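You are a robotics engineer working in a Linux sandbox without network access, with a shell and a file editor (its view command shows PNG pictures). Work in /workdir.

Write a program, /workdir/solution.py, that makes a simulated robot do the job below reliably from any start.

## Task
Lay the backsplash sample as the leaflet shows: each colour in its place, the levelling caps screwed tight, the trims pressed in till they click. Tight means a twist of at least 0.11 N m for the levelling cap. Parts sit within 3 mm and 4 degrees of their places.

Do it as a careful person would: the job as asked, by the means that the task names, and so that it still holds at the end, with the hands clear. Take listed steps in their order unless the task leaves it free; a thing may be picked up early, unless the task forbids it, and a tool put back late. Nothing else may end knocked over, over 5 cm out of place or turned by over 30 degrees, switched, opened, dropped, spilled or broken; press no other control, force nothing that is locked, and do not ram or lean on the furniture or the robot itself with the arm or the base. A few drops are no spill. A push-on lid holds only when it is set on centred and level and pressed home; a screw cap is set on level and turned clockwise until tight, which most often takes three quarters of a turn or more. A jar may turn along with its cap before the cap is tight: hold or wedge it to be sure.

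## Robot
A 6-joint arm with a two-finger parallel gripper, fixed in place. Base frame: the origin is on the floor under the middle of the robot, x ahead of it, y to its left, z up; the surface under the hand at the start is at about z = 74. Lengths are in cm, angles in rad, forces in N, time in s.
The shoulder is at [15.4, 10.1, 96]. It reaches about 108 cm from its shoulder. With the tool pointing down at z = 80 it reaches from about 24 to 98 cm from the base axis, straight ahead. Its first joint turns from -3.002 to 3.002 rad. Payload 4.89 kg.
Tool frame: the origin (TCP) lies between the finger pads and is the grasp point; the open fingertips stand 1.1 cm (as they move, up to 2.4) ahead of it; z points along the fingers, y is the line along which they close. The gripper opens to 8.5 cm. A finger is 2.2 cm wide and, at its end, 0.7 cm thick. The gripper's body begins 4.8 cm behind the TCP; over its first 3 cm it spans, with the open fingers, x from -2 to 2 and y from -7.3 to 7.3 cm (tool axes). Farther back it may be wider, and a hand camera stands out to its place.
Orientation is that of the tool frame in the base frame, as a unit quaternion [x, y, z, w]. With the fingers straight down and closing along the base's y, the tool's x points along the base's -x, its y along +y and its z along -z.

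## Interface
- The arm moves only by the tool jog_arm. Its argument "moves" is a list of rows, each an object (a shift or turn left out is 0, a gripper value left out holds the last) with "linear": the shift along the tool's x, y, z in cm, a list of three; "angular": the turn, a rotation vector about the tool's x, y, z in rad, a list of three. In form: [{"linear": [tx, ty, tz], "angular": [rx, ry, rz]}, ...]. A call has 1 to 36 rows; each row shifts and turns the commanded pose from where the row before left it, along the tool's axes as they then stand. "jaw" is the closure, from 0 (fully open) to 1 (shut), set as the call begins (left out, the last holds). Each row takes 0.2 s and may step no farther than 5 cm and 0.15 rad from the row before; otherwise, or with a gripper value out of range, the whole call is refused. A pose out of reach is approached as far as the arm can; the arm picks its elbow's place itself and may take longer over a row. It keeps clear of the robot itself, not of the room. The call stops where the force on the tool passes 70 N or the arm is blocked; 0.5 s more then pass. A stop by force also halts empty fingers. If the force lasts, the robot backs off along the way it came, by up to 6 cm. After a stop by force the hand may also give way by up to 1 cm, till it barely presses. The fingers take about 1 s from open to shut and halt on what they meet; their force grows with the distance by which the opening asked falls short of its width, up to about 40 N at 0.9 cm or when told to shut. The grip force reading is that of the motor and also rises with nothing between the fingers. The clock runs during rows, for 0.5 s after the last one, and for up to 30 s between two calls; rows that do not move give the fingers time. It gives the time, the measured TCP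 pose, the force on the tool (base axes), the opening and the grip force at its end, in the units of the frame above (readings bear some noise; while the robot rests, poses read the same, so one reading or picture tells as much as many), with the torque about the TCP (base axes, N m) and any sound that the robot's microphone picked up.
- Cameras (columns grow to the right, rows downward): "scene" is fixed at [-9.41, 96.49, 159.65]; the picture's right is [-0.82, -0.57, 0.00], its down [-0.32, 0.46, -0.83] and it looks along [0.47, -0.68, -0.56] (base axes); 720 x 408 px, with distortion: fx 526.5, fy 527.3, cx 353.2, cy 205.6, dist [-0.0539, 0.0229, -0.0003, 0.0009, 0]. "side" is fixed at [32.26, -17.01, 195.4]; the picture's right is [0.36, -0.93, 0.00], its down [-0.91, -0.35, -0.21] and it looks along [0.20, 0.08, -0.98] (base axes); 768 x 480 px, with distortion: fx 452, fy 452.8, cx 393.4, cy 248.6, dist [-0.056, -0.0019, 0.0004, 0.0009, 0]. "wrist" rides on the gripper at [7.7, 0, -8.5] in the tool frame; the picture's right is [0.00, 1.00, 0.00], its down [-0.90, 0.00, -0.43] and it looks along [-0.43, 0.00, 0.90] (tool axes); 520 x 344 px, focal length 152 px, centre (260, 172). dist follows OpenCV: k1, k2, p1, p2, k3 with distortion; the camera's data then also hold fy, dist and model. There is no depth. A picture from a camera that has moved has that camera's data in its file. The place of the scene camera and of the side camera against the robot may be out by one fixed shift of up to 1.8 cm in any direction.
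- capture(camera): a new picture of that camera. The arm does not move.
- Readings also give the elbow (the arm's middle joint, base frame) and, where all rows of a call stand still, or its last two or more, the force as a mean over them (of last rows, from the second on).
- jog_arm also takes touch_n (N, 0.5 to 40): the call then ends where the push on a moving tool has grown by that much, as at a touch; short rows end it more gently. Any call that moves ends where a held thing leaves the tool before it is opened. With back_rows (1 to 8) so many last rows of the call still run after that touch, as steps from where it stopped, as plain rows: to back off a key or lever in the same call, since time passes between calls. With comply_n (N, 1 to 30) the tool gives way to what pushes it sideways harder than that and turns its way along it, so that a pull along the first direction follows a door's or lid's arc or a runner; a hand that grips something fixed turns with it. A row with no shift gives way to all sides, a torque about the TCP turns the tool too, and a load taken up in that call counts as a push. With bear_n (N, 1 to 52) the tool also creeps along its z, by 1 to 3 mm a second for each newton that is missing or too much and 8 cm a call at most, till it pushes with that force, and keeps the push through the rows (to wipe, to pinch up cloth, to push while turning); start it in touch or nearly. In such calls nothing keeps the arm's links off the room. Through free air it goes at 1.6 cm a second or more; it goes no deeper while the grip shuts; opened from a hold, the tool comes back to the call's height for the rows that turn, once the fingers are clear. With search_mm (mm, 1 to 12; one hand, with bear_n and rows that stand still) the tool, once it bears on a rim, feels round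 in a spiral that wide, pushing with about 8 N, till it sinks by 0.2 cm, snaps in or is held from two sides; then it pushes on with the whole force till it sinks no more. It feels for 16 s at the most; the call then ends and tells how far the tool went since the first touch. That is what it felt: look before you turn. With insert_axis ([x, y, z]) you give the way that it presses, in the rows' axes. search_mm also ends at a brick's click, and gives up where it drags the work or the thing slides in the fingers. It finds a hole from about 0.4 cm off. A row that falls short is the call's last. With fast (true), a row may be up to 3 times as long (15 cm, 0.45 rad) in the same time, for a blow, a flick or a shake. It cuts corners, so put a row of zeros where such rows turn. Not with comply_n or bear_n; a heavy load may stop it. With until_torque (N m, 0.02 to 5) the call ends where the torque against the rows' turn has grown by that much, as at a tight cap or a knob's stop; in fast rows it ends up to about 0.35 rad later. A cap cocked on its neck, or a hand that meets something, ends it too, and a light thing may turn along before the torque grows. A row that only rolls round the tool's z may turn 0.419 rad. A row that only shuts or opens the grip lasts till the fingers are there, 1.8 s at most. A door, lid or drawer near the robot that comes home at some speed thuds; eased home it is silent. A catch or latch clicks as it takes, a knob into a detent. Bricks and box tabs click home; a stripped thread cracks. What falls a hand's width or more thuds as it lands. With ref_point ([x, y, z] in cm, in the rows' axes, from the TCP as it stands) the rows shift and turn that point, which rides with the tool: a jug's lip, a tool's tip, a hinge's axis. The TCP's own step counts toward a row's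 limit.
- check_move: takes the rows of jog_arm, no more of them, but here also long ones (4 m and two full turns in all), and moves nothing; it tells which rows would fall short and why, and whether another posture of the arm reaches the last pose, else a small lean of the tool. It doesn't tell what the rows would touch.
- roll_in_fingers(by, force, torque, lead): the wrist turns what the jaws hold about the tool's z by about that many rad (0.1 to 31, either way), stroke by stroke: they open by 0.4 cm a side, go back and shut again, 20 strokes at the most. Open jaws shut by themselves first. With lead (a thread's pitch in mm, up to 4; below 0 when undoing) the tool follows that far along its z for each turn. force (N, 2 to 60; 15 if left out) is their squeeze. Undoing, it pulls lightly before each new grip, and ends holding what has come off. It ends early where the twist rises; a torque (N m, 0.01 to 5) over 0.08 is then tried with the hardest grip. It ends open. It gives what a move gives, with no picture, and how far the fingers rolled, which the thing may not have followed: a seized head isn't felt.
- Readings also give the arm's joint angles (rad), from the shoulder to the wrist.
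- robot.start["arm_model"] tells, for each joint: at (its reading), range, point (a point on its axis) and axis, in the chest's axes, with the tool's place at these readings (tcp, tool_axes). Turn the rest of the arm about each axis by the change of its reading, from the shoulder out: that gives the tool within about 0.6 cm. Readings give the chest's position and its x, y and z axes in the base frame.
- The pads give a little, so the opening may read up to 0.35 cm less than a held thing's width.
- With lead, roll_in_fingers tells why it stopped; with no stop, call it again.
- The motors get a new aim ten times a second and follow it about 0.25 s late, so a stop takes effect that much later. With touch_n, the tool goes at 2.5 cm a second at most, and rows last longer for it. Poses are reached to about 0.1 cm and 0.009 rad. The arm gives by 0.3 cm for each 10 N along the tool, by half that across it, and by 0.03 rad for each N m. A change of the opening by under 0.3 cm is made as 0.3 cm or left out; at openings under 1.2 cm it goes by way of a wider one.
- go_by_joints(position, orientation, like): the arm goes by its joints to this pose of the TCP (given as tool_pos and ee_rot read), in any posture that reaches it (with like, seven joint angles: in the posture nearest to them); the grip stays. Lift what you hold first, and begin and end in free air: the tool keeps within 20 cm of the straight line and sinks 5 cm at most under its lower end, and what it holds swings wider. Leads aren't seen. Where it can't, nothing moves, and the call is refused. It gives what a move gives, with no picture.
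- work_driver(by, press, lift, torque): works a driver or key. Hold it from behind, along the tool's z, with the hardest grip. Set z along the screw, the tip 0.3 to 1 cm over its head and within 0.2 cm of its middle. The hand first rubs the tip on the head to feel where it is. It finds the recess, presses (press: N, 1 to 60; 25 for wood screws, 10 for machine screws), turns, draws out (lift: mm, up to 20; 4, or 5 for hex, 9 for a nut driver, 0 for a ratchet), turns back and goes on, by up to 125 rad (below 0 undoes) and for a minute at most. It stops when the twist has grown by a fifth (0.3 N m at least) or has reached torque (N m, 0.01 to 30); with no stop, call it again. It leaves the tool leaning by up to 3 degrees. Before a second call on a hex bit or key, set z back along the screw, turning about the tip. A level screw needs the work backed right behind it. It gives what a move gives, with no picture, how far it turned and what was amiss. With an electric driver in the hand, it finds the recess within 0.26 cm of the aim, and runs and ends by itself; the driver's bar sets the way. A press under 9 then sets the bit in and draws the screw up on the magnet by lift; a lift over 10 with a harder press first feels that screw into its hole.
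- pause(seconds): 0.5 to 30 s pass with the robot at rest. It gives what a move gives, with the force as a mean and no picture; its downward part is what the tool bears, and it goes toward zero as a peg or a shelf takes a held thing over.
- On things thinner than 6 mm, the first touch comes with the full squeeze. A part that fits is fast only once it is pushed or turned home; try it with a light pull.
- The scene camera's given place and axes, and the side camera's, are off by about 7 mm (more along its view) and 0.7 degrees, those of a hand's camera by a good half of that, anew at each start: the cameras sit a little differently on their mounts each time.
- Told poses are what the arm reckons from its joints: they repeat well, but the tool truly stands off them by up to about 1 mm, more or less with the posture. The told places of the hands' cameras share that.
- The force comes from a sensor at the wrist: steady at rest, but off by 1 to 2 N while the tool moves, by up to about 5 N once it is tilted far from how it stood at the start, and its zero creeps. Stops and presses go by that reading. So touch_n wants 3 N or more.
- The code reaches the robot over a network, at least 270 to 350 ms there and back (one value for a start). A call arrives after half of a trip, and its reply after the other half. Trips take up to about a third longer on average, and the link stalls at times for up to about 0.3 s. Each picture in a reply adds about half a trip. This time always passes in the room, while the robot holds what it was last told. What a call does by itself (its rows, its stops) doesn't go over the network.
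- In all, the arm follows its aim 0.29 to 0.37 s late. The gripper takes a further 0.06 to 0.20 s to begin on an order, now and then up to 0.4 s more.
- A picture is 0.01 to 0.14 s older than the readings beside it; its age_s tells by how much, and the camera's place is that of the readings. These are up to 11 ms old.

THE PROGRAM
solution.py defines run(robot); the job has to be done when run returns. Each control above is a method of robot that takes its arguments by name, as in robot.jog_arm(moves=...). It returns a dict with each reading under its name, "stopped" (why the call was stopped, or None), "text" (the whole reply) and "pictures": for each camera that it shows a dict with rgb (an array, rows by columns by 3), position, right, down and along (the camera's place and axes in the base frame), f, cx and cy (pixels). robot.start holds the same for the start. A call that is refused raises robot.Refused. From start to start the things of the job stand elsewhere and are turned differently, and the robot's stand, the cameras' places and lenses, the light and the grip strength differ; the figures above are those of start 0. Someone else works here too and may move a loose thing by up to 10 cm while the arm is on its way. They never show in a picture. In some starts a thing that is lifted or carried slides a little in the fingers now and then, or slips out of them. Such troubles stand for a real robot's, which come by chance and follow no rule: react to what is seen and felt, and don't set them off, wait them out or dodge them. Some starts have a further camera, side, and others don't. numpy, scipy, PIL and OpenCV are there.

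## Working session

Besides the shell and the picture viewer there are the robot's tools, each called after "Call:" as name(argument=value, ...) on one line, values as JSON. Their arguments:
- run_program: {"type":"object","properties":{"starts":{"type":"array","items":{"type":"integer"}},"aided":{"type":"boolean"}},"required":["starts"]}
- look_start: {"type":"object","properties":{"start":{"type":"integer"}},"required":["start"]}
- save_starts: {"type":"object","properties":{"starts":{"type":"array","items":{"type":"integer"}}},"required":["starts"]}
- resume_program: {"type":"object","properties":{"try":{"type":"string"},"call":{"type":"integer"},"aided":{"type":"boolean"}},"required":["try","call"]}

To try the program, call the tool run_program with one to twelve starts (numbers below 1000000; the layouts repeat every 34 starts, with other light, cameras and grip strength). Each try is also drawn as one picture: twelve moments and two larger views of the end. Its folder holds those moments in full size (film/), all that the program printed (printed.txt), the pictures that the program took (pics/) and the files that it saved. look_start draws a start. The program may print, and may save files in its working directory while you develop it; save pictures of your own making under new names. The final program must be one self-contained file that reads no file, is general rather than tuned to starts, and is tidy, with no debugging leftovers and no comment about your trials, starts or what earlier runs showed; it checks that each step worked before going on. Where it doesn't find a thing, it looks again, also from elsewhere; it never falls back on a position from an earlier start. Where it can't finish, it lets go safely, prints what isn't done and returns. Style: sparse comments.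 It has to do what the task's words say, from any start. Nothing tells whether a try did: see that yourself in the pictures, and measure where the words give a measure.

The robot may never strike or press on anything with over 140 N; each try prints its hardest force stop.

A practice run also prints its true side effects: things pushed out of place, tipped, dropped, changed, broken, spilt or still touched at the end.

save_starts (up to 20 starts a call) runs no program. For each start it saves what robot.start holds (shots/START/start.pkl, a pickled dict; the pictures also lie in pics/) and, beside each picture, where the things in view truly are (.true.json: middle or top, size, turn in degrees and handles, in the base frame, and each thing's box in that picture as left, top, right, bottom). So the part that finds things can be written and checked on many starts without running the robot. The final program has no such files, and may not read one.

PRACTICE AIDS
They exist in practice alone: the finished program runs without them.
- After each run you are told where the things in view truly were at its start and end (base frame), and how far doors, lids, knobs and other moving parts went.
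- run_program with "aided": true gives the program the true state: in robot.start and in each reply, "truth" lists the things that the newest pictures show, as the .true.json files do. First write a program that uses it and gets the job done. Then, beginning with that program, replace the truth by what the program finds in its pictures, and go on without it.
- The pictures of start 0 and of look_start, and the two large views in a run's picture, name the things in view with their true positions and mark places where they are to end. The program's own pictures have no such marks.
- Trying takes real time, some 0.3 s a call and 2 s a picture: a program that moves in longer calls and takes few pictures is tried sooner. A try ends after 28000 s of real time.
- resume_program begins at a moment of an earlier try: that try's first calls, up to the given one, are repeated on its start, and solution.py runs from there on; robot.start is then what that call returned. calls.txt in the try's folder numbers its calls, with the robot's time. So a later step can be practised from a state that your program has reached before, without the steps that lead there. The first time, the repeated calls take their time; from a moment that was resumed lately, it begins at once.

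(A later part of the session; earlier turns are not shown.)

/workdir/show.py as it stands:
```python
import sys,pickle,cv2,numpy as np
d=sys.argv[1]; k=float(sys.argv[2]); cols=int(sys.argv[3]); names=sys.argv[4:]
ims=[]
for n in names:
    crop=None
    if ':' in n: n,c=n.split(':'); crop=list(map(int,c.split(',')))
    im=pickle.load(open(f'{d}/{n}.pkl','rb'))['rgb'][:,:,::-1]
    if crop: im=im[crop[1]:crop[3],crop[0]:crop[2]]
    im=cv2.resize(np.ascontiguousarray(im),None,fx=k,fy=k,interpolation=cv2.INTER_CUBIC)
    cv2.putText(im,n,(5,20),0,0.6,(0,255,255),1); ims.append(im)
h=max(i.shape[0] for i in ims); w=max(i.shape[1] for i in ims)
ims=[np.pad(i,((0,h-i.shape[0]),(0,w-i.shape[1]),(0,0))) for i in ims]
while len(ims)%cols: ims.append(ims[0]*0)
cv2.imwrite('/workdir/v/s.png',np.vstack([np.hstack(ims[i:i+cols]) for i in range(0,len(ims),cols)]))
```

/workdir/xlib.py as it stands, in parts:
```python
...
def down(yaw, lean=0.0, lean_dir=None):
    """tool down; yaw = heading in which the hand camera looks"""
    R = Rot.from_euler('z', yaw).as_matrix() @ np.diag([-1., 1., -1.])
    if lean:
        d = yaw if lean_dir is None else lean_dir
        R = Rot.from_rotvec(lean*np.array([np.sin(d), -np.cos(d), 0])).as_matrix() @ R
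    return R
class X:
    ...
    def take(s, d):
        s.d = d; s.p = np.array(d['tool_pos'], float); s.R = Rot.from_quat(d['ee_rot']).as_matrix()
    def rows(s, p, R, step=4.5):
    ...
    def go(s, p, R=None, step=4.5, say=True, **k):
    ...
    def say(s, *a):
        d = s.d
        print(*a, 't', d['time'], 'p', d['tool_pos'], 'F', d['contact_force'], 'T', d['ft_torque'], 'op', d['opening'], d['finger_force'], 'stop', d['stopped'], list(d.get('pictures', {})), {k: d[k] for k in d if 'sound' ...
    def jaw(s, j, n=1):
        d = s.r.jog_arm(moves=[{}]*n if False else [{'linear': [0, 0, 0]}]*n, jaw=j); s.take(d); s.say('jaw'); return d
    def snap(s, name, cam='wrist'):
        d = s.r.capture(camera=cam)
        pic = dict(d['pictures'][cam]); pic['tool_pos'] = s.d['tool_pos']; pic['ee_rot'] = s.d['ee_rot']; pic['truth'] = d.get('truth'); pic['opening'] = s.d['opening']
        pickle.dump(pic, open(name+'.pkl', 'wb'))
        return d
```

View /workdir/v/s.png

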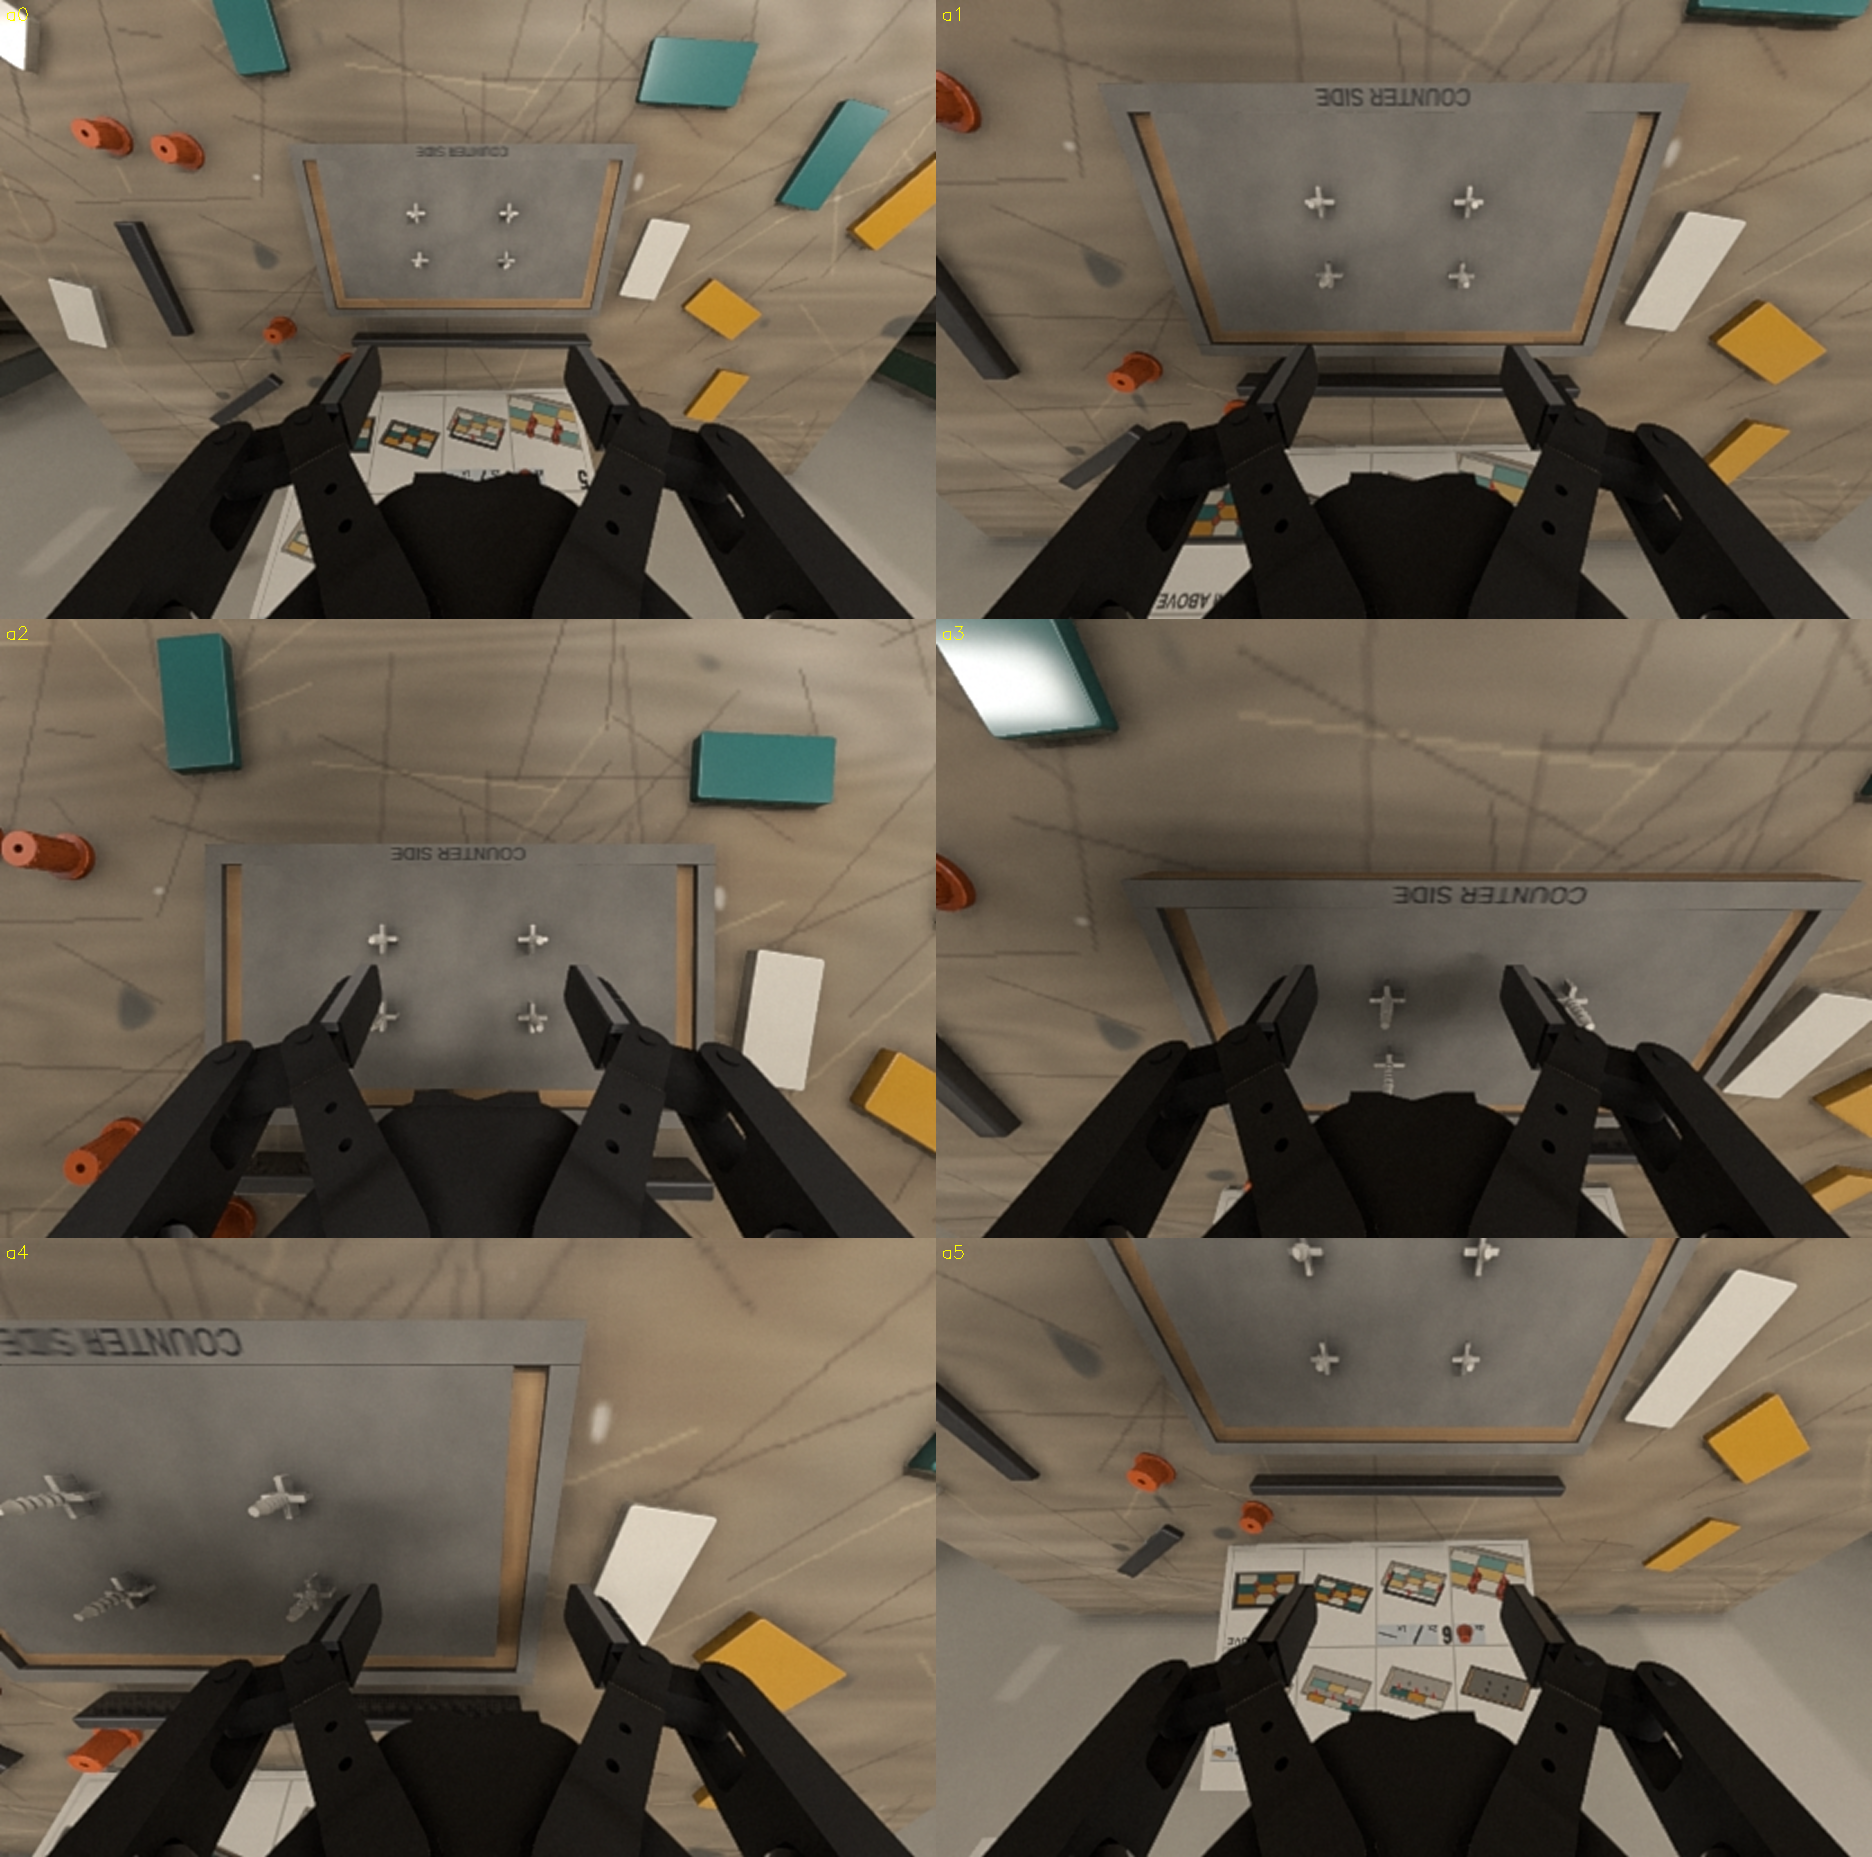

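```bash
cd /workdir; python3 show.py runs/003_start1 3 2 a6:110,80,410,280 a7:110,80,410,280 a8:110,80,410,280 a9:110,80,410,280 a10:110,80,410,280 a4:0,100,300,300
```

```text
(no output)
```

View /workdir/v/s.png

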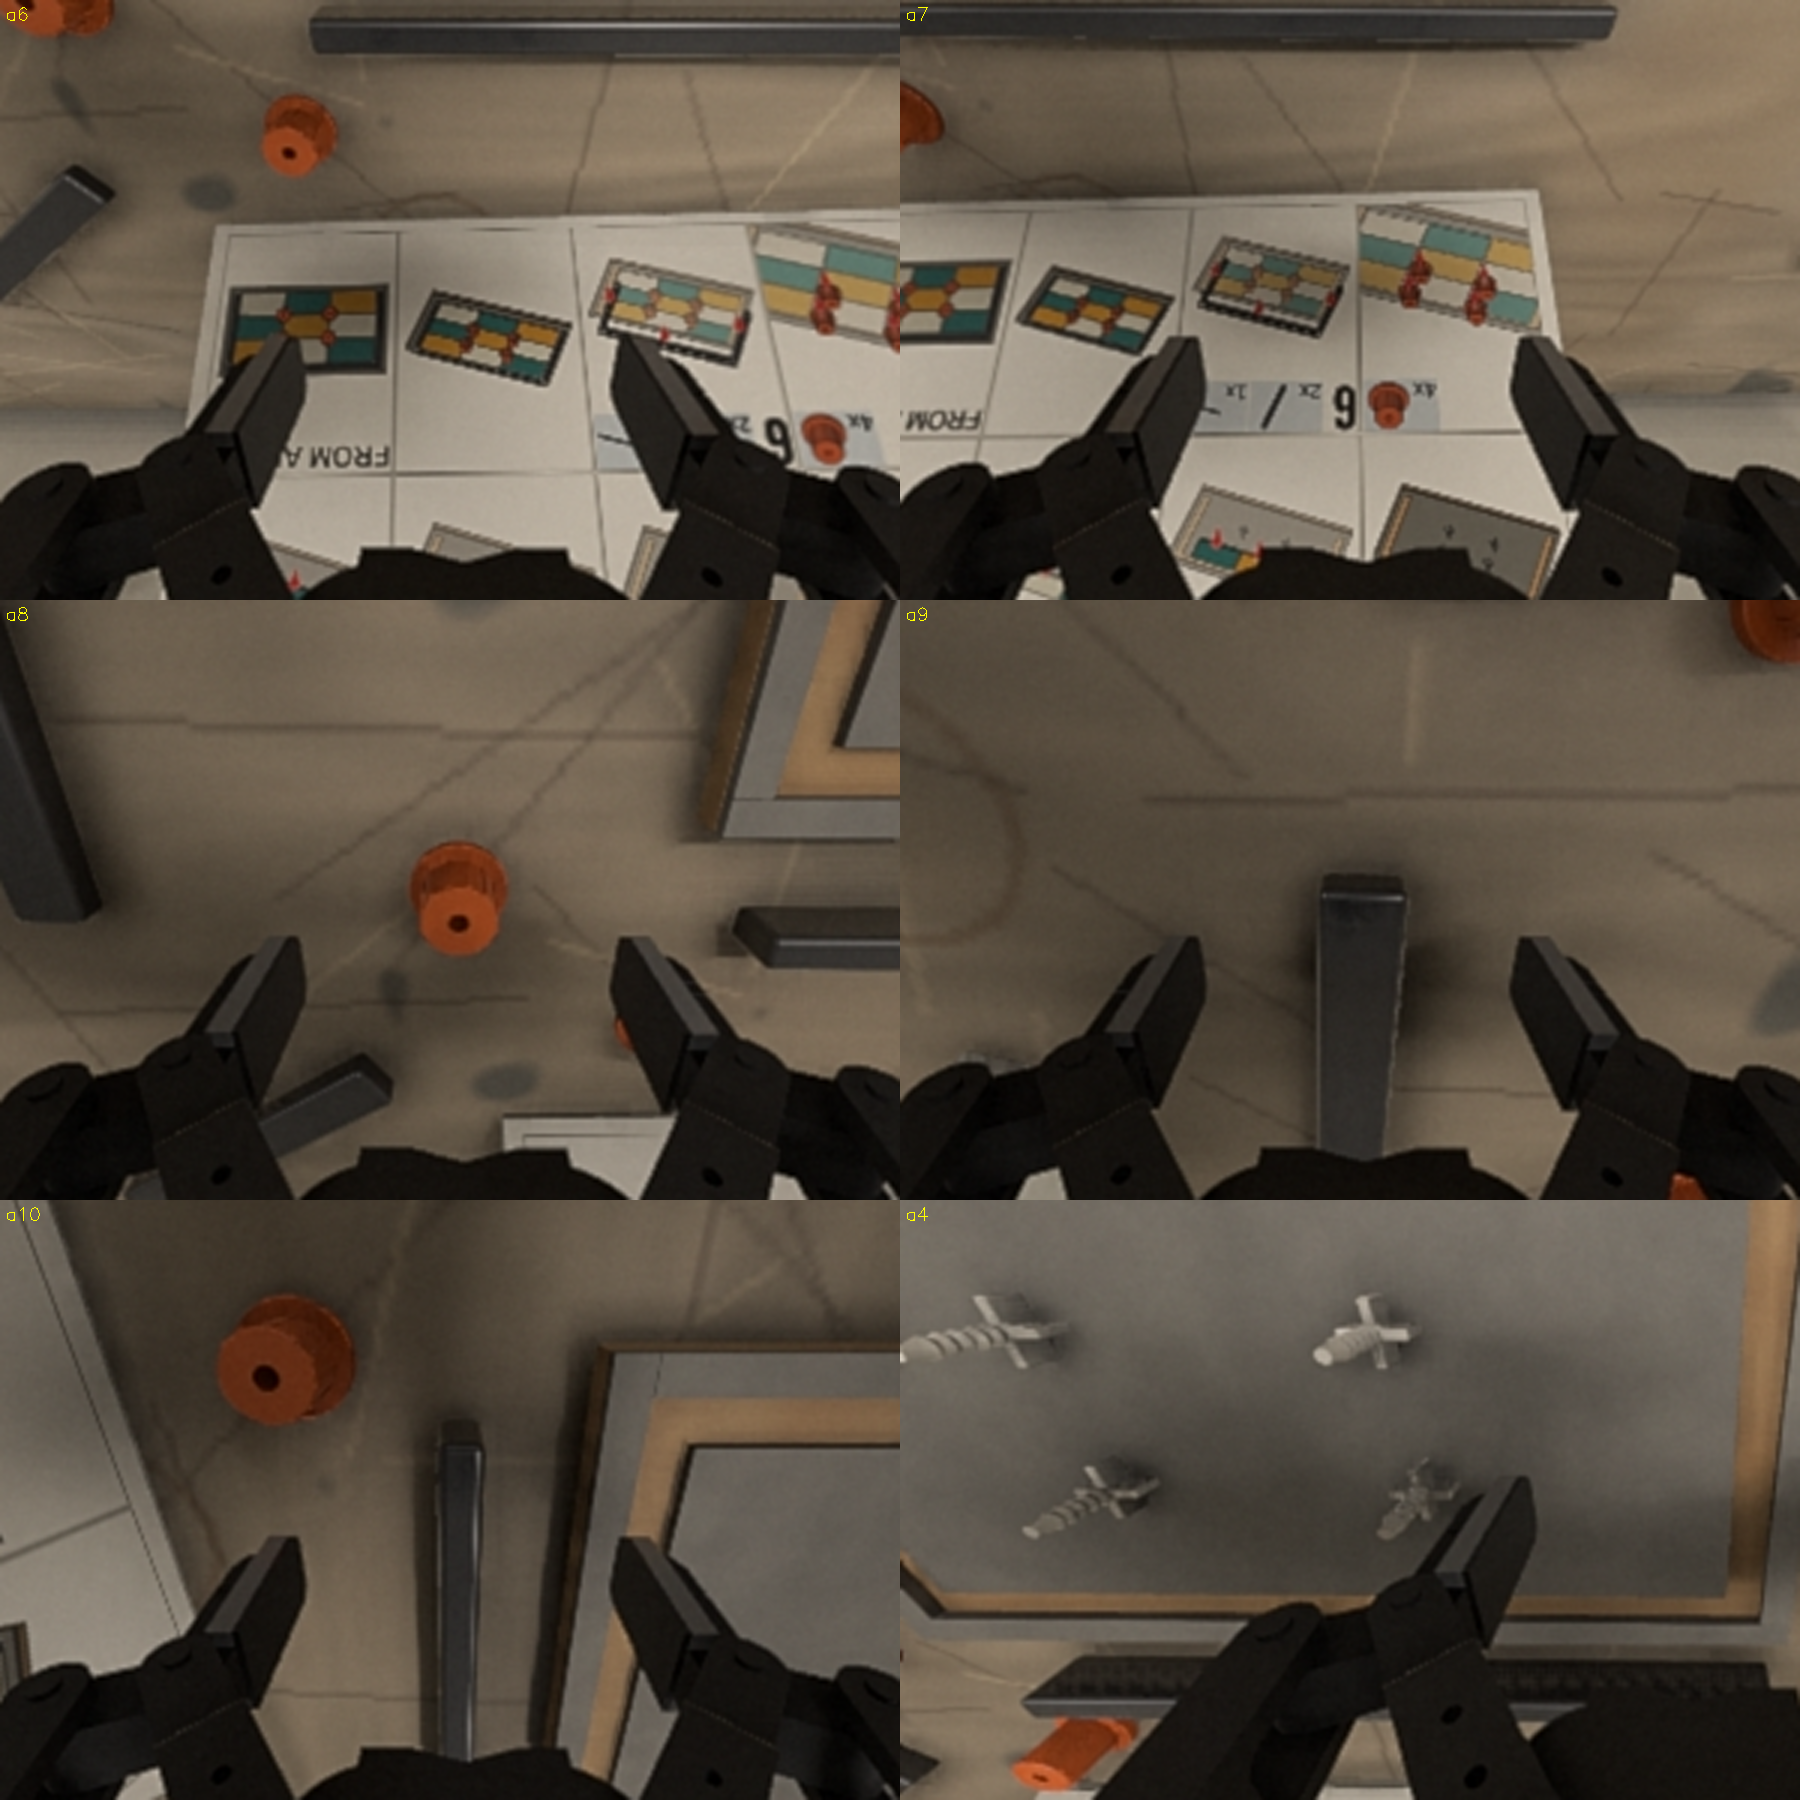

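```bash
cd /workdir; cat > vis.py <<'E'
import numpy as np,pickle,cv2
from scipy.spatial.transform import Rotation as Rot
def load(d,n): return pickle.load(open(f'{d}/{n}.pkl','rb'))
def camRT(p): return np.array([p['right'],p['down'],p['along']]).T, np.array(p['position'],float)
def proj(p,P,cal=None):
    R,t=camRT(p)
    if cal is not None: t=t+R@cal[:3]; R=R@Rot.from_rotvec(cal[3:6]).as_matrix()
    q=(np.asarray(P,float)-t)@R
    x=q[...,0]/q[...,2]; y=q[...,1]/q[...,2]
    if 'dist' in p:
        k1,k2,p1,p2,k3=p['dist']; r2=x*x+y*y; g=1+k1*r2+k2*r2**2+k3*r2**3
        x,y=x*g+2*p1*x*y+p2*(r2+2*x*x), y*g+p1*(r2+2*y*y)+2*p2*x*y
    return np.stack([p['f']*x+p['cx'],p.get('fy',p['f'])*y+p['cy']],-1)
def ortho(p,o,u,v,w,h,res,cal=None):
    a,b=np.meshgrid(np.arange(w)*res,np.arange(h)*res)
    P=np.array(o)+a[...,None]*np.array(u)+b[...,None]*np.array(v)
    uv=proj(p,P,cal).astype(np.float32)
    return cv2.remap(p['rgb'],uv[...,0],uv[...,1],cv2.INTER_CUBIC)
E
python3 -c "
from vis import *
d='runs/003_start1'
for n in ['a0','a1','a2','a3','a5','a10']:
    p=load(d,n); R,t=camRT(p); Rt=Rot.from_quat(p['ee_rot']).as_matrix()
    print(n,(Rt.T@(t-p['tool_pos'])).round(3),(Rt.T@R).round(4).tolist())
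# triangulate features by hand
def tri(obs):
    A=[];b=[]
    for n,(u,v) in obs:
        p=load(d,n);R,t=camRT(p);r=R@np.array([(u-p['cx'])/p['f'],(v-p['cy'])/p['f'],1]);r/=np.linalg.norm(r)
        M=np.eye(3)-np.outer(r,r);A.append(M);b.append(M@t)
    return np.linalg.lstsq(np.vstack(A),np.hstack(b),rcond=None)[0].round(2)
k=1.8
print(tri([('a0',(636/k,144/k)),('a1',((1690-936)/k,84/k)),('a2',(715/k,(843-619)/k)),('a4',(586/k,(1322-1238)/k))]))
print(tri([('a0',(290/k,144/k)),('a1',((1099-936)/k,84/k)),('a2',(205/k,(843-619)/k)),('a3',((1124-936)/k,(880-619)/k))]))
ims=[ortho(load(d,n),[78,32,75.7],[0,-1,0],[-1,0,0],860,560,0.05) for n in ['a0','a1','a2','a4']]
cv2.imwrite('v/s.png',np.vstack([np.hstack(ims[:2]),np.hstack(ims[2:])])[:,:,::-1])
"
```

```text
a0 [ 7.72   0.037 -8.4  ] [[0.0011, -0.9032, -0.4293], [1.0, 0.0029, -0.0034], [0.0043, -0.4293, 0.9032]]
a1 [ 7.7  -0.04 -8.39] [[0.001, -0.9031, -0.4296], [1.0, 0.0017, -0.0013], [0.002, -0.4296, 0.9031]]
a2 [ 7.626 -0.01  -8.371] [[-0.0004, -0.9038, -0.4279], [1.0, 0.0018, -0.0046], [0.005, -0.4279, 0.9038]]
a3 [ 7.693  0.    -8.395] [[0.0023, -0.9036, -0.4285], [1.0, 0.0037, -0.0026], [0.0039, -0.4285, 0.9036]]
a5 [ 7.746e+00 -2.000e-03 -8.353e+00] [[0.0017, -0.9032, -0.4292], [1.0, 0.0025, -0.001], [0.002, -0.4292, 0.9033]]
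a10 [ 7.764  0.019 -8.358] [[0.0007, -0.9029, -0.4299], [1.0, 0.0001, 0.0015], [-0.0013, -0.4299, 0.9029]]
[52.94 28.27 75.47]
[52.93 -7.47 75.65]
```

View /workdir/v/s.png

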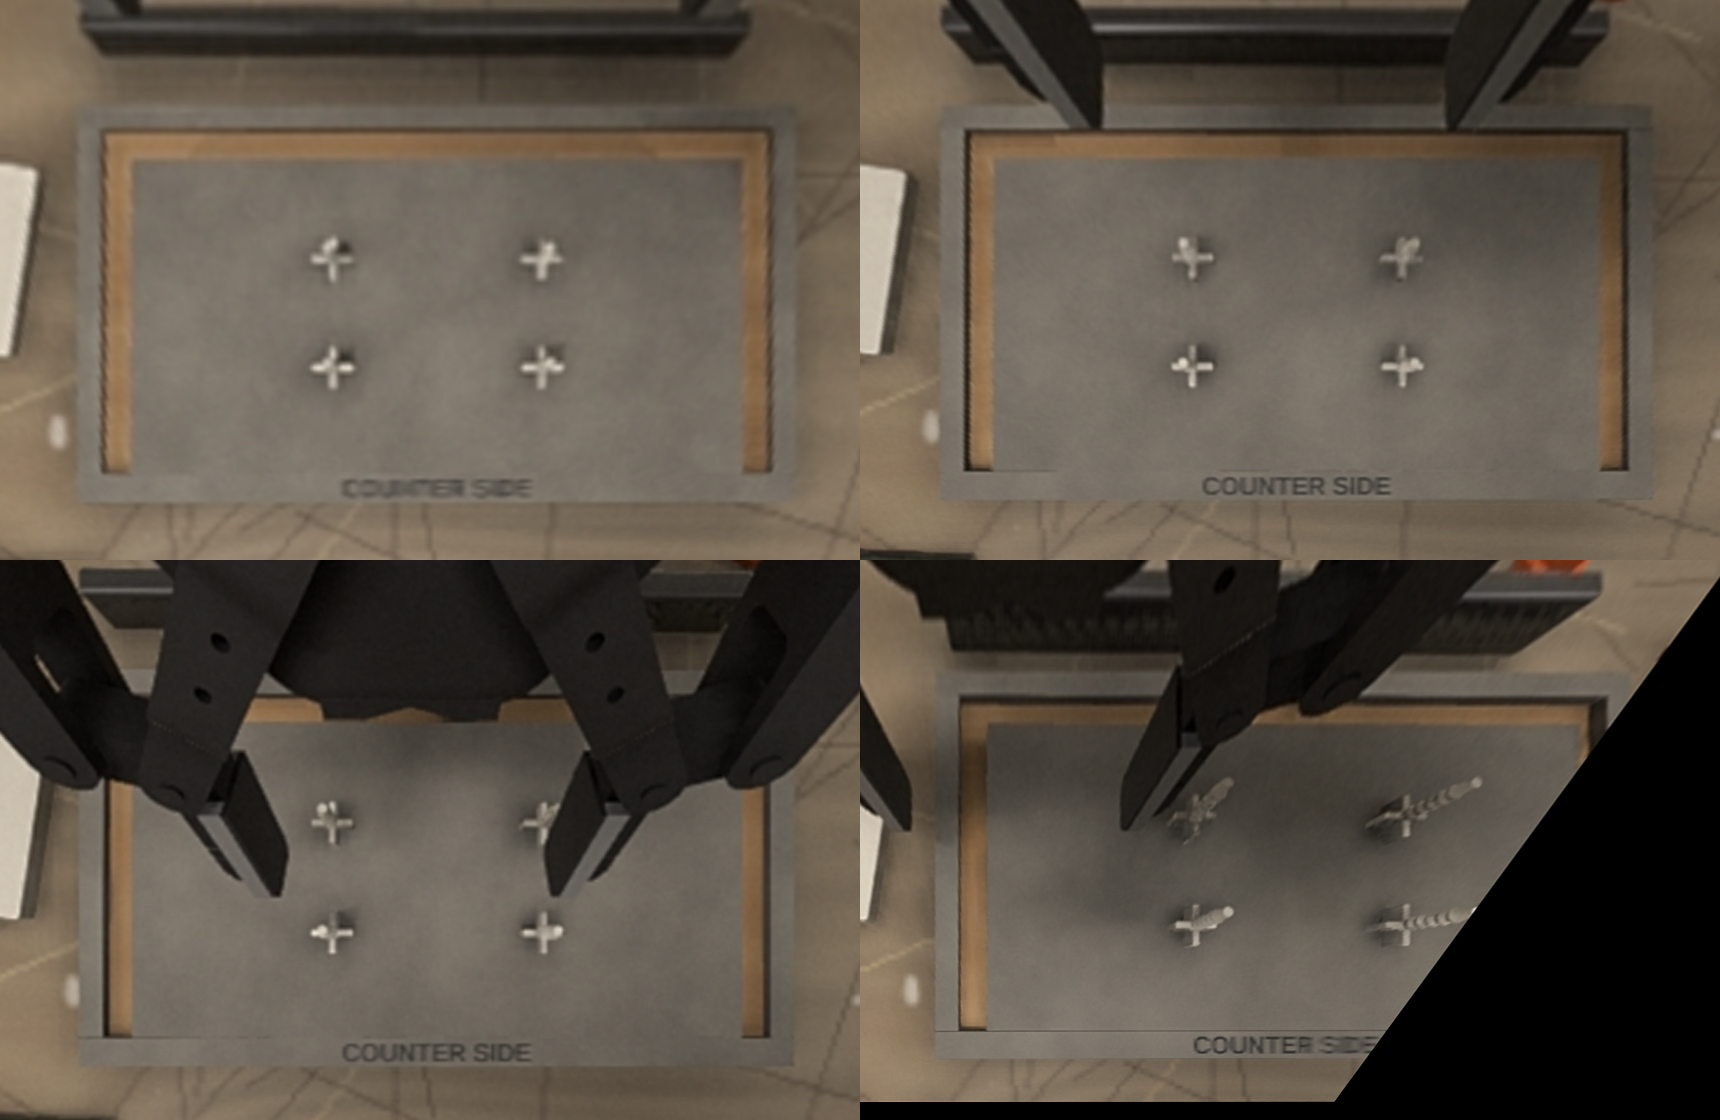

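```bash
cd /workdir; cat >> xlib.py <<'E'
    def still(s, n=2, say=True, **k):
        d = s.r.jog_arm(moves=[{'linear': [0, 0, 0]}]*n, **k); s.take(d)
        if say: s.say('still')
        return d
    def exact(s, p, R=None, **k):
        R = s.R if R is None else R
        s.go(p, R, say=False, **k); s.still(2, say=False)
        s.say('exact', np.round(s.p-p, 2), np.round(Rot.from_matrix(R.T@s.R).as_rotvec(), 3))
    def touch(s, dz, n=4, step=0.1):
        p0 = s.p.copy()
        d = s.go(s.p-[0, 0, dz], step=step, touch_n=n); s.still(3); return d
E
cat > e2.py <<'E'
def run(robot):
    x = X(robot)
    c = np.array([63, 10.4, 75.7])
    i = 0
    for yaw, lean, h, back in [(0,0,20,-3),(0,0,10,-5),(0,-0.4,12,-4),(0.8,0,14,-4),(1.57,0,18,-6),(1.57,0,8,-8),(1.57,-0.4,14,-6),(2.4,0,16,-3),(2.9,0,14,-3),(1.5,0,16,0),(0,0.3,14,-6),(-0.8,0,14,-4),(-1.57,0,18,-6),(-1.57,0,8,-8),(-1.57,-0.4,14,-6),(-2.4,0,16,-3),(-1.0,0,16,0)]:
        x.exact(c+[-back*np.cos(yaw), -back*np.sin(yaw), h], down(yaw, lean)); x.snap('b%d' % i); i += 1
    x.go([50, 10, 85], down(0)); x.still(); x.still()
    for k in range(3): x.exact([50.03, 10.02, 85], down(0))
    for k in range(4): x.go(x.p+[0.03, 0, 0]); x.still()
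    for j in [0, 0.2, 0.41, 0.6, 0.8, 1]:
        x.jaw(j, 6); x.exact([46, 10, 77.0], down(0)); x.snap('j%d' % (j*10)); x.touch(2.5); x.go([46, 10, 78], down(0), say=False)
    for name, p, z, yaw in [('board', [63, 10.4], 79, 0), ('post', [60.4, 15.65], 82, 0), ('rim', [53.4, 10], 79, 1.57)]:
        x.go([*x.p[:2], 84], say=False); x.go([*p, 84], down(yaw), say=False); x.exact([*p, z], down(yaw)); print(name); x.touch(2.5, 3)
    x.go([*x.p[:2], 90])
E
cat xlib.py e2.py > solution.py
```

```text
(no output)
```

Call:
run_program(starts=[1], aided=true)

```text
start 1: the program ran to its end; ended at 193 s after 129 calls; force stops 0; side effects: none; picture: runs/004_start1/film.png
truly, at the start (base frame, cm): backsplash tile middle [54.5, 50.3, 74.5], turned 168.0 degrees; backsplash tile middle [66.0, 34.2, 74.5], turned 171.0 degrees; backsplash tile middle [88.5, 51.0, 74.5], turned -13.0 degrees; backsplash tile middle [41.9, -35.4, 74.5], turned -127.0 degrees; backsplash tile middle [72.9, 45.9, 74.5], turned 59.0 degrees; backsplash tile middle [47.1, 33.0, 74.5], turned 87.0 degrees; backsplash tile middle [59.0, 61.9, 74.5], turned 149.0 degrees; backsplash tile middle [42.0, -10.0, 74.5], turned 5.0 degrees; backsplash tile middle [73.7, -44.1, 74.5], turned 162.0 degrees; levelling cap middle [76.0, -16.4, 75.3], turned -15.0 degrees; levelling cap middle [52.3, -28.1, 75.3], turned 127.0 degrees; levelling cap middle [82.4, -7.8, 75.3], turned 141.0 degrees; levelling cap middle [53.7, -20.7, 75.3], turned 22.0 degrees; long trim middle [77.5, 11.1, 75.2], turned -90.0 degrees; short trim middle [69.0, -30.8, 74.7], turned 89.0 degrees; short trim middle [89.8, -26.4, 74.7], turned 35.0 degrees
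truly, at the end (base frame, cm): backsplash tile middle [54.5, 50.3, 74.5], turned 168.0 degrees; backsplash tile middle [88.5, 51.0, 74.5], turned -13.0 degrees; backsplash tile middle [41.9, -35.4, 74.5], turned -127.0 degrees; backsplash tile middle [72.9, 45.9, 74.5], turned 59.0 degrees; backsplash tile middle [47.1, 33.0, 74.5], turned 87.0 degrees; backsplash tile middle [59.0, 61.9, 74.5], turned 149.0 degrees; backsplash tile middle [42.0, -10.0, 74.5], turned 5.0 degrees; backsplash tile middle [73.7, -44.1, 74.5], turned 162.0 degrees; levelling cap middle [76.0, -16.4, 75.3], turned -15.0 degrees; levelling cap middle [52.3, -28.1, 75.3], turned 127.0 degrees; levelling cap middle [82.4, -7.8, 75.3], turned 141.0 degrees; levelling cap middle [53.7, -20.7, 75.3], turned 22.0 degrees; long trim middle [77.5, 11.1, 75.2], turned -90.0 degrees; short trim middle [69.0, -30.8, 74.7], turned 89.0 degrees; short trim middle [89.8, -26.4, 74.7], turned 35.0 degrees; sample board middle [63.2, 10.0, 76.3], turned -90.0 degrees
6 p [46.01, 10.03, 76.42] F [-0.5, 0.5, 0.9] T [-0.08, -0.06, 0.02] op 1.71 0.1 stop None [] {}
jaw t 151.3 p [45.99, 9.95, 78.01] F [-0.1, 0.6, 0.2] T [-0.09, -0.02, -0.01] op 0.0 29.9 stop None [] {}
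exact [ 0.03  0.02 -0.01] [-0.002 -0.004  0.004] t 153.8 p [46.03, 10.02, 76.99] F [-0.2, 0.2, 0.3] T [-0.04, -0.03, 0.01] op 0.0 30.9 stop None [] {}
go [-0.01  0.02  1.9 ] [0. 0. 0.] t 156.8 p [46.02, 10.04, 76.39] F [0.5, 0.2, 1.1] T [-0.04, 0.08, 0.02] op 0.0 30.7 stop stopped in row 9: the force on the tool changed by as much as was asked; the commanded pose now lies on the row's line, as far along as the tool got [] {}
still t 158.3 p [46.02, 10.04, 76.39] F [0.0, 0.6, 0.4] T [-0.1, 0.03, 0.02] op 0.0 30.4 stop None [] {}
exact [-0.03  0.06  0.11] [-0.002 -0.008  0.   ] t 165.4 p [62.97, 10.46, 79.11] F [-0.4, 0.5, 0.4] T [-0.08, -0.05, 0.02] op 0.0 30.2 stop None [] {}
board
go [ 0.03 -0.02  1.79] [0. 0. 0.] t 168.2 p [63.0, 10.44, 78.4] F [0.0, 0.4, 0.6] T [-0.06, 0.01, 0.01] op 0.0 30.8 stop stopped in row 10: the force on the tool changed by as much as was asked; the commanded pose now lies on the row's line, as far along as the tool got [] {}
still t 169.7 p [63.0, 10.44, 78.4] F [0.1, 0.7, 0.2] T [-0.09, 0.03, 0.02] op 0.0 30.6 stop None [] {}
exact [-0.01  0.04  0.04] [-0.004 -0.006  0.   ] t 174.9 p [60.39, 15.69, 82.04] F [-0.3, 0.4, 0.4] T [-0.08, -0.03, 0.01] op 0.0 30.4 stop None [] {}
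post
go [ 0.05 -0.02  1.58] [0. 0. 0.] t 178.2 p [60.44, 15.67, 81.12] F [0.0, 0.4, 0.5] T [-0.06, -0.01, 0.02] op 0.0 30.6 stop stopped in row 13: the force on the tool changed by as much as was asked; the commanded pose now lies on the row's line, as far along as the tool got [] {}
still t 179.8 p [60.44, 15.68, 81.12] F [-0.2, 0.4, 0.2] T [-0.07, -0.03, 0.02] op 0.0 30.0 stop None [] {}
exact [-0.07  0.    0.04] [-0.008  0.    -0.004] t 187.2 p [53.33, 10.0, 79.04] F [-0.2, 0.3, 0.2] T [-0.05, -0.01, 0.01] op 0.0 30.7 stop None [] {}
rim
go [ 0.02 -0.02  1.86] [0. 0. 0.] t 189.8 p [53.35, 9.98, 78.4] F [-0.2, -0.3, 0.3] T [0.04, -0.03, 0.01] op 0.0 30.6 stop stopped in row 9: the force on the tool changed by as much as was asked; the commanded pose now lies on the row's line, as far along as the tool got [] {}
still t 191.4 p [53.35, 9.98, 78.4] F [0.3, 0.1, 0.3] T [-0.02, 0.05, 0.01] op 0.0 30.5 stop None [] {}
go [-0.06  0.02 -0.02] [ 0.003  0.    -0.   ] t 192.9 p [53.29, 10.0, 89.98] F [0.1, 0.1, 0.0] T [-0.02, 0.04, -0.01] op 0.0 31.0 stop None [] {}
```

```bash
cd /workdir; cut -c1-150 runs/004_start1/printed.txt | sed -n '1,4p;17,62p'; python3 -c "
from vis import *
p=load('runs/004_start1','b1'); print([t for t in p['truth'] if 'board' in t['name']] if isinstance(p['truth'],list) else p['truth'])"
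```

```text
exact [ 0.02  0.01 -0.02] [0. 0. 0.] t 3.4 p [66.02, 10.41, 95.68] F [-0.5, 0.6, 0.0] T [-0.08, -0.05, 0.0] op 8.52 0.1 stop None [] {}
exact [-0.02 -0.01 -0.01] [0. 0. 0.] t 6.7 p [67.98, 10.39, 85.69] F [-0.2, 0.2, 0.5] T [-0.03, -0.03, 0.01] op 8.52 0.1 stop None [] {}
exact [0.03 0.   0.04] [0.002 0.001 0.002] t 10.1 p [67.03, 10.4, 87.74] F [0.5, -0.1, -0.7] T [0.05, 0.13, -0.04] op 8.52 0.0 stop None [] {}
exact [-0.03 -0.01 -0.02] [-0.003 -0.003  0.003] t 14.2 p [65.76, 13.26, 89.68] F [-0.1, 0.1, 0.2] T [-0.03, -0.02, -0.01] op 8.52 0.2 stop None [] {}
exact [-0.02 -0.02 -0.06] [0.003 0.001 0.003] t 66.7 p [62.98, 10.38, 91.64] F [-0.3, 0.1, -0.1] T [-0.02, -0.04, 0.01] op 8.52 0.0 stop None [] {}
go [-0.02  0.03  0.06] [ 0.004  0.    -0.004] t 69.7 p [49.98, 10.03, 85.06] F [-0.6, 0.2, -0.1] T [-0.03, -0.07, 0.01] op 8.52 0.0 stop None [] {}
still t 71.1 p [49.99, 10.03, 85.08] F [-0.2, 0.3, 0.4] T [-0.05, -0.02, 0.0] op 8.52 0.0 stop None [] {}
still t 72.4 p [49.99, 10.02, 85.08] F [-0.2, 0.2, 0.0] T [-0.02, -0.01, 0.01] op 8.52 0.0 stop None [] {}
exact [ 0.    0.   -0.02] [-0.004 -0.004 -0.002] t 74.9 p [50.03, 10.02, 84.98] F [-0.3, 0.6, 0.6] T [-0.09, -0.03, 0.01] op 8.52 0.0 stop None [] {}
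exact [ 0.    0.01 -0.02] [0.004 0.002 0.008] t 77.4 p [50.03, 10.03, 84.98] F [-0.1, 0.3, 0.2] T [-0.04, 0.0, 0.01] op 8.52 0.0 stop None [] {}
exact [ 0.    0.   -0.02] [-0.004 -0.004 -0.002] t 80.0 p [50.03, 10.02, 84.98] F [0.1, 0.3, 0.3] T [-0.05, 0.02, 0.01] op 8.52 0.0 stop None [] {}
go [-0.03  0.    0.  ] [0. 0. 0.] t 81.1 p [50.03, 10.02, 84.98] F [0.1, 0.4, 0.2] T [-0.05, 0.02, 0.01] op 8.52 0.1 stop None [] {}
still t 82.5 p [50.03, 10.02, 84.98] F [0.1, 0.6, 0.5] T [-0.08, 0.02, 0.01] op 8.52 0.0 stop None [] {}
go [ 0.05 -0.06  0.02] [0. 0. 0.] t 83.6 p [50.11, 9.96, 85.0] F [-0.3, 0.2, 0.2] T [-0.04, -0.03, 0.01] op 8.52 0.1 stop None [] {}
still t 85.0 p [50.1, 9.96, 85.0] F [-0.1, 0.5, 0.7] T [-0.08, 0.0, 0.01] op 8.52 0.1 stop None [] {}
go [ 0.    0.08 -0.01] [0. 0. 0.] t 86.1 p [50.13, 10.04, 84.99] F [-0.1, 0.2, 0.7] T [-0.04, 0.0, 0.01] op 8.52 0.0 stop None [] {}
still t 87.5 p [50.13, 10.04, 84.99] F [-0.3, 0.6, 0.3] T [-0.1, -0.04, 0.0] op 8.52 0.1 stop None [] {}
go [-0.03  0.    0.  ] [0. 0. 0.] t 88.7 p [50.13, 10.04, 84.99] F [-0.2, 0.2, 0.3] T [-0.03, -0.02, 0.01] op 8.52 0.1 stop None [] {}
still t 90.0 p [50.13, 10.04, 84.99] F [-0.3, 0.5, 0.9] T [-0.09, -0.04, 0.01] op 8.52 0.1 stop None [] {}
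jaw t 92.2 p [50.13, 10.04, 84.99] F [-0.1, 0.3, 0.7] T [-0.06, -0.01, 0.01] op 8.52 0.1 stop None [] {}
exact [ 0.01 -0.06  0.12] [-0.004  0.006 -0.002] t 94.9 p [46.01, 9.94, 77.12] F [0.2, 0.6, 0.2] T [-0.07, 0.04, 0.02] op 8.52 0.1 stop None [] {}
go [-0.02  0.05  0.48] [0.002 0.    0.   ] t 100.7 p [45.99, 9.99, 75.1] F [0.0, 0.1, 0.9] T [-0.04, -0.04, 0.02] op 8.52 0.3 stop stopped in row 23: 
still t 102.3 p [46.0, 9.99, 75.1] F [0.2, 0.5, 1.0] T [-0.09, 0.02, 0.01] op 8.52 0.4 stop None [] {}
jaw t 106.0 p [46.01, 9.97, 78.0] F [0.1, 0.8, -0.2] T [-0.12, 0.02, 0.0] op 6.84 0.1 stop None [] {}
exact [-0.08  0.05  0.01] [-0.004 -0.004 -0.002] t 108.5 p [45.92, 10.05, 77.01] F [-0.3, 0.1, 0.5] T [-0.03, -0.03, 0.02] op 6.84 0.1 stop None [] {}
go [ 0.06 -0.05  1.19] [ 0.002  0.    -0.   ] t 113.2 p [45.98, 10.0, 75.7] F [-0.1, 0.2, 0.8] T [-0.04, 0.0, 0.02] op 6.84 0.2 stop stopped in row 16
still t 114.7 p [45.98, 10.0, 75.7] F [-0.4, 0.3, 0.8] T [-0.06, -0.03, 0.02] op 6.84 0.2 stop None [] {}
jaw t 118.5 p [45.97, 10.0, 77.97] F [-0.3, 0.6, 0.1] T [-0.09, -0.03, -0.01] op 5.04 0.0 stop None [] {}
exact [-0.02  0.03  0.05] [-0.002  0.    -0.004] t 121.0 p [45.98, 10.03, 77.05] F [-0.1, 0.7, 0.5] T [-0.11, 0.0, 0.01] op 5.04 0.0 stop None [] {}
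go [-0.01 -0.01  1.56] [0. 0. 0.] t 124.6 p [45.97, 10.02, 76.11] F [-0.2, 0.6, 0.6] T [-0.1, -0.02, 0.01] op 5.04 0.0 stop stopped in row 11: the for
still t 126.1 p [45.97, 10.01, 76.11] F [-0.2, 0.5, 0.5] T [-0.08, -0.02, 0.01] op 5.04 0.2 stop None [] {}
jaw t 129.8 p [46.01, 9.98, 77.99] F [-0.3, 0.2, -0.3] T [-0.04, -0.05, -0.02] op 3.45 0.0 stop None [] {}
exact [-0.01 -0.01  0.03] [-0.002  0.    -0.004] t 132.4 p [45.99, 9.99, 77.03] F [-0.1, 0.1, 0.3] T [-0.02, -0.01, 0.01] op 3.45 0.0 stop None [] {}
go [0.01 0.03 1.77] [0. 0. 0.] t 135.4 p [46.0, 10.02, 76.3] F [-0.2, 0.4, 1.4] T [-0.06, -0.03, 0.0] op 3.45 0.1 stop stopped in row 9: the force on 
still t 137.0 p [46.0, 10.02, 76.3] F [-0.3, 0.1, 0.6] T [-0.02, -0.02, 0.0] op 3.45 0.0 stop None [] {}
jaw t 140.7 p [46.02, 10.02, 78.02] F [-0.1, 0.3, -0.2] T [-0.04, 0.0, 0.0] op 1.71 0.1 stop None [] {}
exact [ 0.02  0.   -0.01] [-0.002  0.    -0.004] t 143.2 p [46.02, 10.0, 76.99] F [0.0, 0.5, 0.1] T [-0.08, 0.01, 0.01] op 1.71 0.1 stop None [] {}
go [0.   0.03 1.93] [0. 0. 0.] t 146.0 p [46.02, 10.03, 76.42] F [-0.4, 0.5, 1.1] T [-0.08, -0.07, 0.03] op 1.71 0.1 stop stopped in row 8: the force 
still t 147.6 p [46.01, 10.03, 76.42] F [-0.5, 0.5, 0.9] T [-0.08, -0.06, 0.02] op 1.71 0.1 stop None [] {}
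jaw t 151.3 p [45.99, 9.95, 78.01] F [-0.1, 0.6, 0.2] T [-0.09, -0.02, -0.01] op 0.0 29.9 stop None [] {}
exact [ 0.03  0.02 -0.01] [-0.002 -0.004  0.004] t 153.8 p [46.03, 10.02, 76.99] F [-0.2, 0.2, 0.3] T [-0.04, -0.03, 0.01] op 0.0 30.9 stop None [] {}
go [-0.01  0.02  1.9 ] [0. 0. 0.] t 156.8 p [46.02, 10.04, 76.39] F [0.5, 0.2, 1.1] T [-0.04, 0.08, 0.02] op 0.0 30.7 stop stopped in row 9: the force
still t 158.3 p [46.02, 10.04, 76.39] F [0.0, 0.6, 0.4] T [-0.1, 0.03, 0.02] op 0.0 30.4 stop None [] {}
exact [-0.03  0.06  0.11] [-0.002 -0.008  0.   ] t 165.4 p [62.97, 10.46, 79.11] F [-0.4, 0.5, 0.4] T [-0.08, -0.05, 0.02] op 0.0 30.2 stop None [] {}
board
go [ 0.03 -0.02  1.79] [0. 0. 0.] t 168.2 p [63.0, 10.44, 78.4] F [0.0, 0.4, 0.6] T [-0.06, 0.01, 0.01] op 0.0 30.8 stop stopped in row 10: the force 
still t 169.7 p [63.0, 10.44, 78.4] F [0.1, 0.7, 0.2] T [-0.09, 0.03, 0.02] op 0.0 30.6 stop None [] {}
exact [-0.01  0.04  0.04] [-0.004 -0.006  0.   ] t 174.9 p [60.39, 15.69, 82.04] F [-0.3, 0.4, 0.4] T [-0.08, -0.03, 0.01] op 0.0 30.4 stop None [] {}
post
go [ 0.05 -0.02  1.58] [0. 0. 0.] t 178.2 p [60.44, 15.67, 81.12] F [0.0, 0.4, 0.5] T [-0.06, -0.01, 0.02] op 0.0 30.6 stop stopped in row 13: the for
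[]
```

```bash
cd /workdir; cat > e3.py <<'E'
def run(robot):
    x = X(robot)
    x.go([50, 10, 85], down(0)); x.still()
    st = dict(p=x.p.copy(), R=x.R.copy())
    def step(name, dp=(0,0,0), dr=(0,0,0), n=1, **k):
        dp = np.array(dp, float); dr = np.array(dr, float); rows = []
        for i in range(n):
            rows.append({'linear': (st['R'].T@dp/n).tolist(), 'angular': (st['R'].T@dr/n).tolist()})
            st['R'] = Rot.from_rotvec(dr/n).as_matrix()@st['R']
        st['p'] = st['p']+dp
        d = robot.jog_arm(moves=rows+[{'linear':[0,0,0]}]*2, **k); x.take(d)
        print(name, dp, dr, 'meas', x.p, 'err', np.round(x.p-st['p'], 2), np.round(Rot.from_matrix(x.R@st['R'].T).as_rotvec(), 3))
    for i in range(8): step('s', (0.02, 0, 0))
    for i in range(8): step('s', (-0.02, 0, 0))
    for i in range(4): step('m', (0.2, 0, 0))
    for i in range(4): step('m', (-0.2, 0, 0))
    for i in range(3):
        step('L', (3, 0, 0)); step('L', (-3, 0, 0))
    for i in range(3):
        step('Z', (0, 0, 3)); step('Z', (0, 0, -3))
    for i in range(3):
        step('Zs', (0, 0, 1), n=5); step('Zs', (0, 0, -1), n=5)
    for i in range(3):
        step('Zt', (0, 0, 1), n=5, touch_n=5); step('Zt', (0, 0, -1), n=5, touch_n=5)
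    for i in range(8): step('r', dr=(0, 0, 0.002))
    for i in range(6): step('r', dr=(0, 0, -0.002))
    for i in range(2):
        step('R', dr=(0, 0, 0.1)); step('R', dr=(0, 0, -0.1))
E
cat xlib.py e3.py > solution.py
```

```text
(no output)
```

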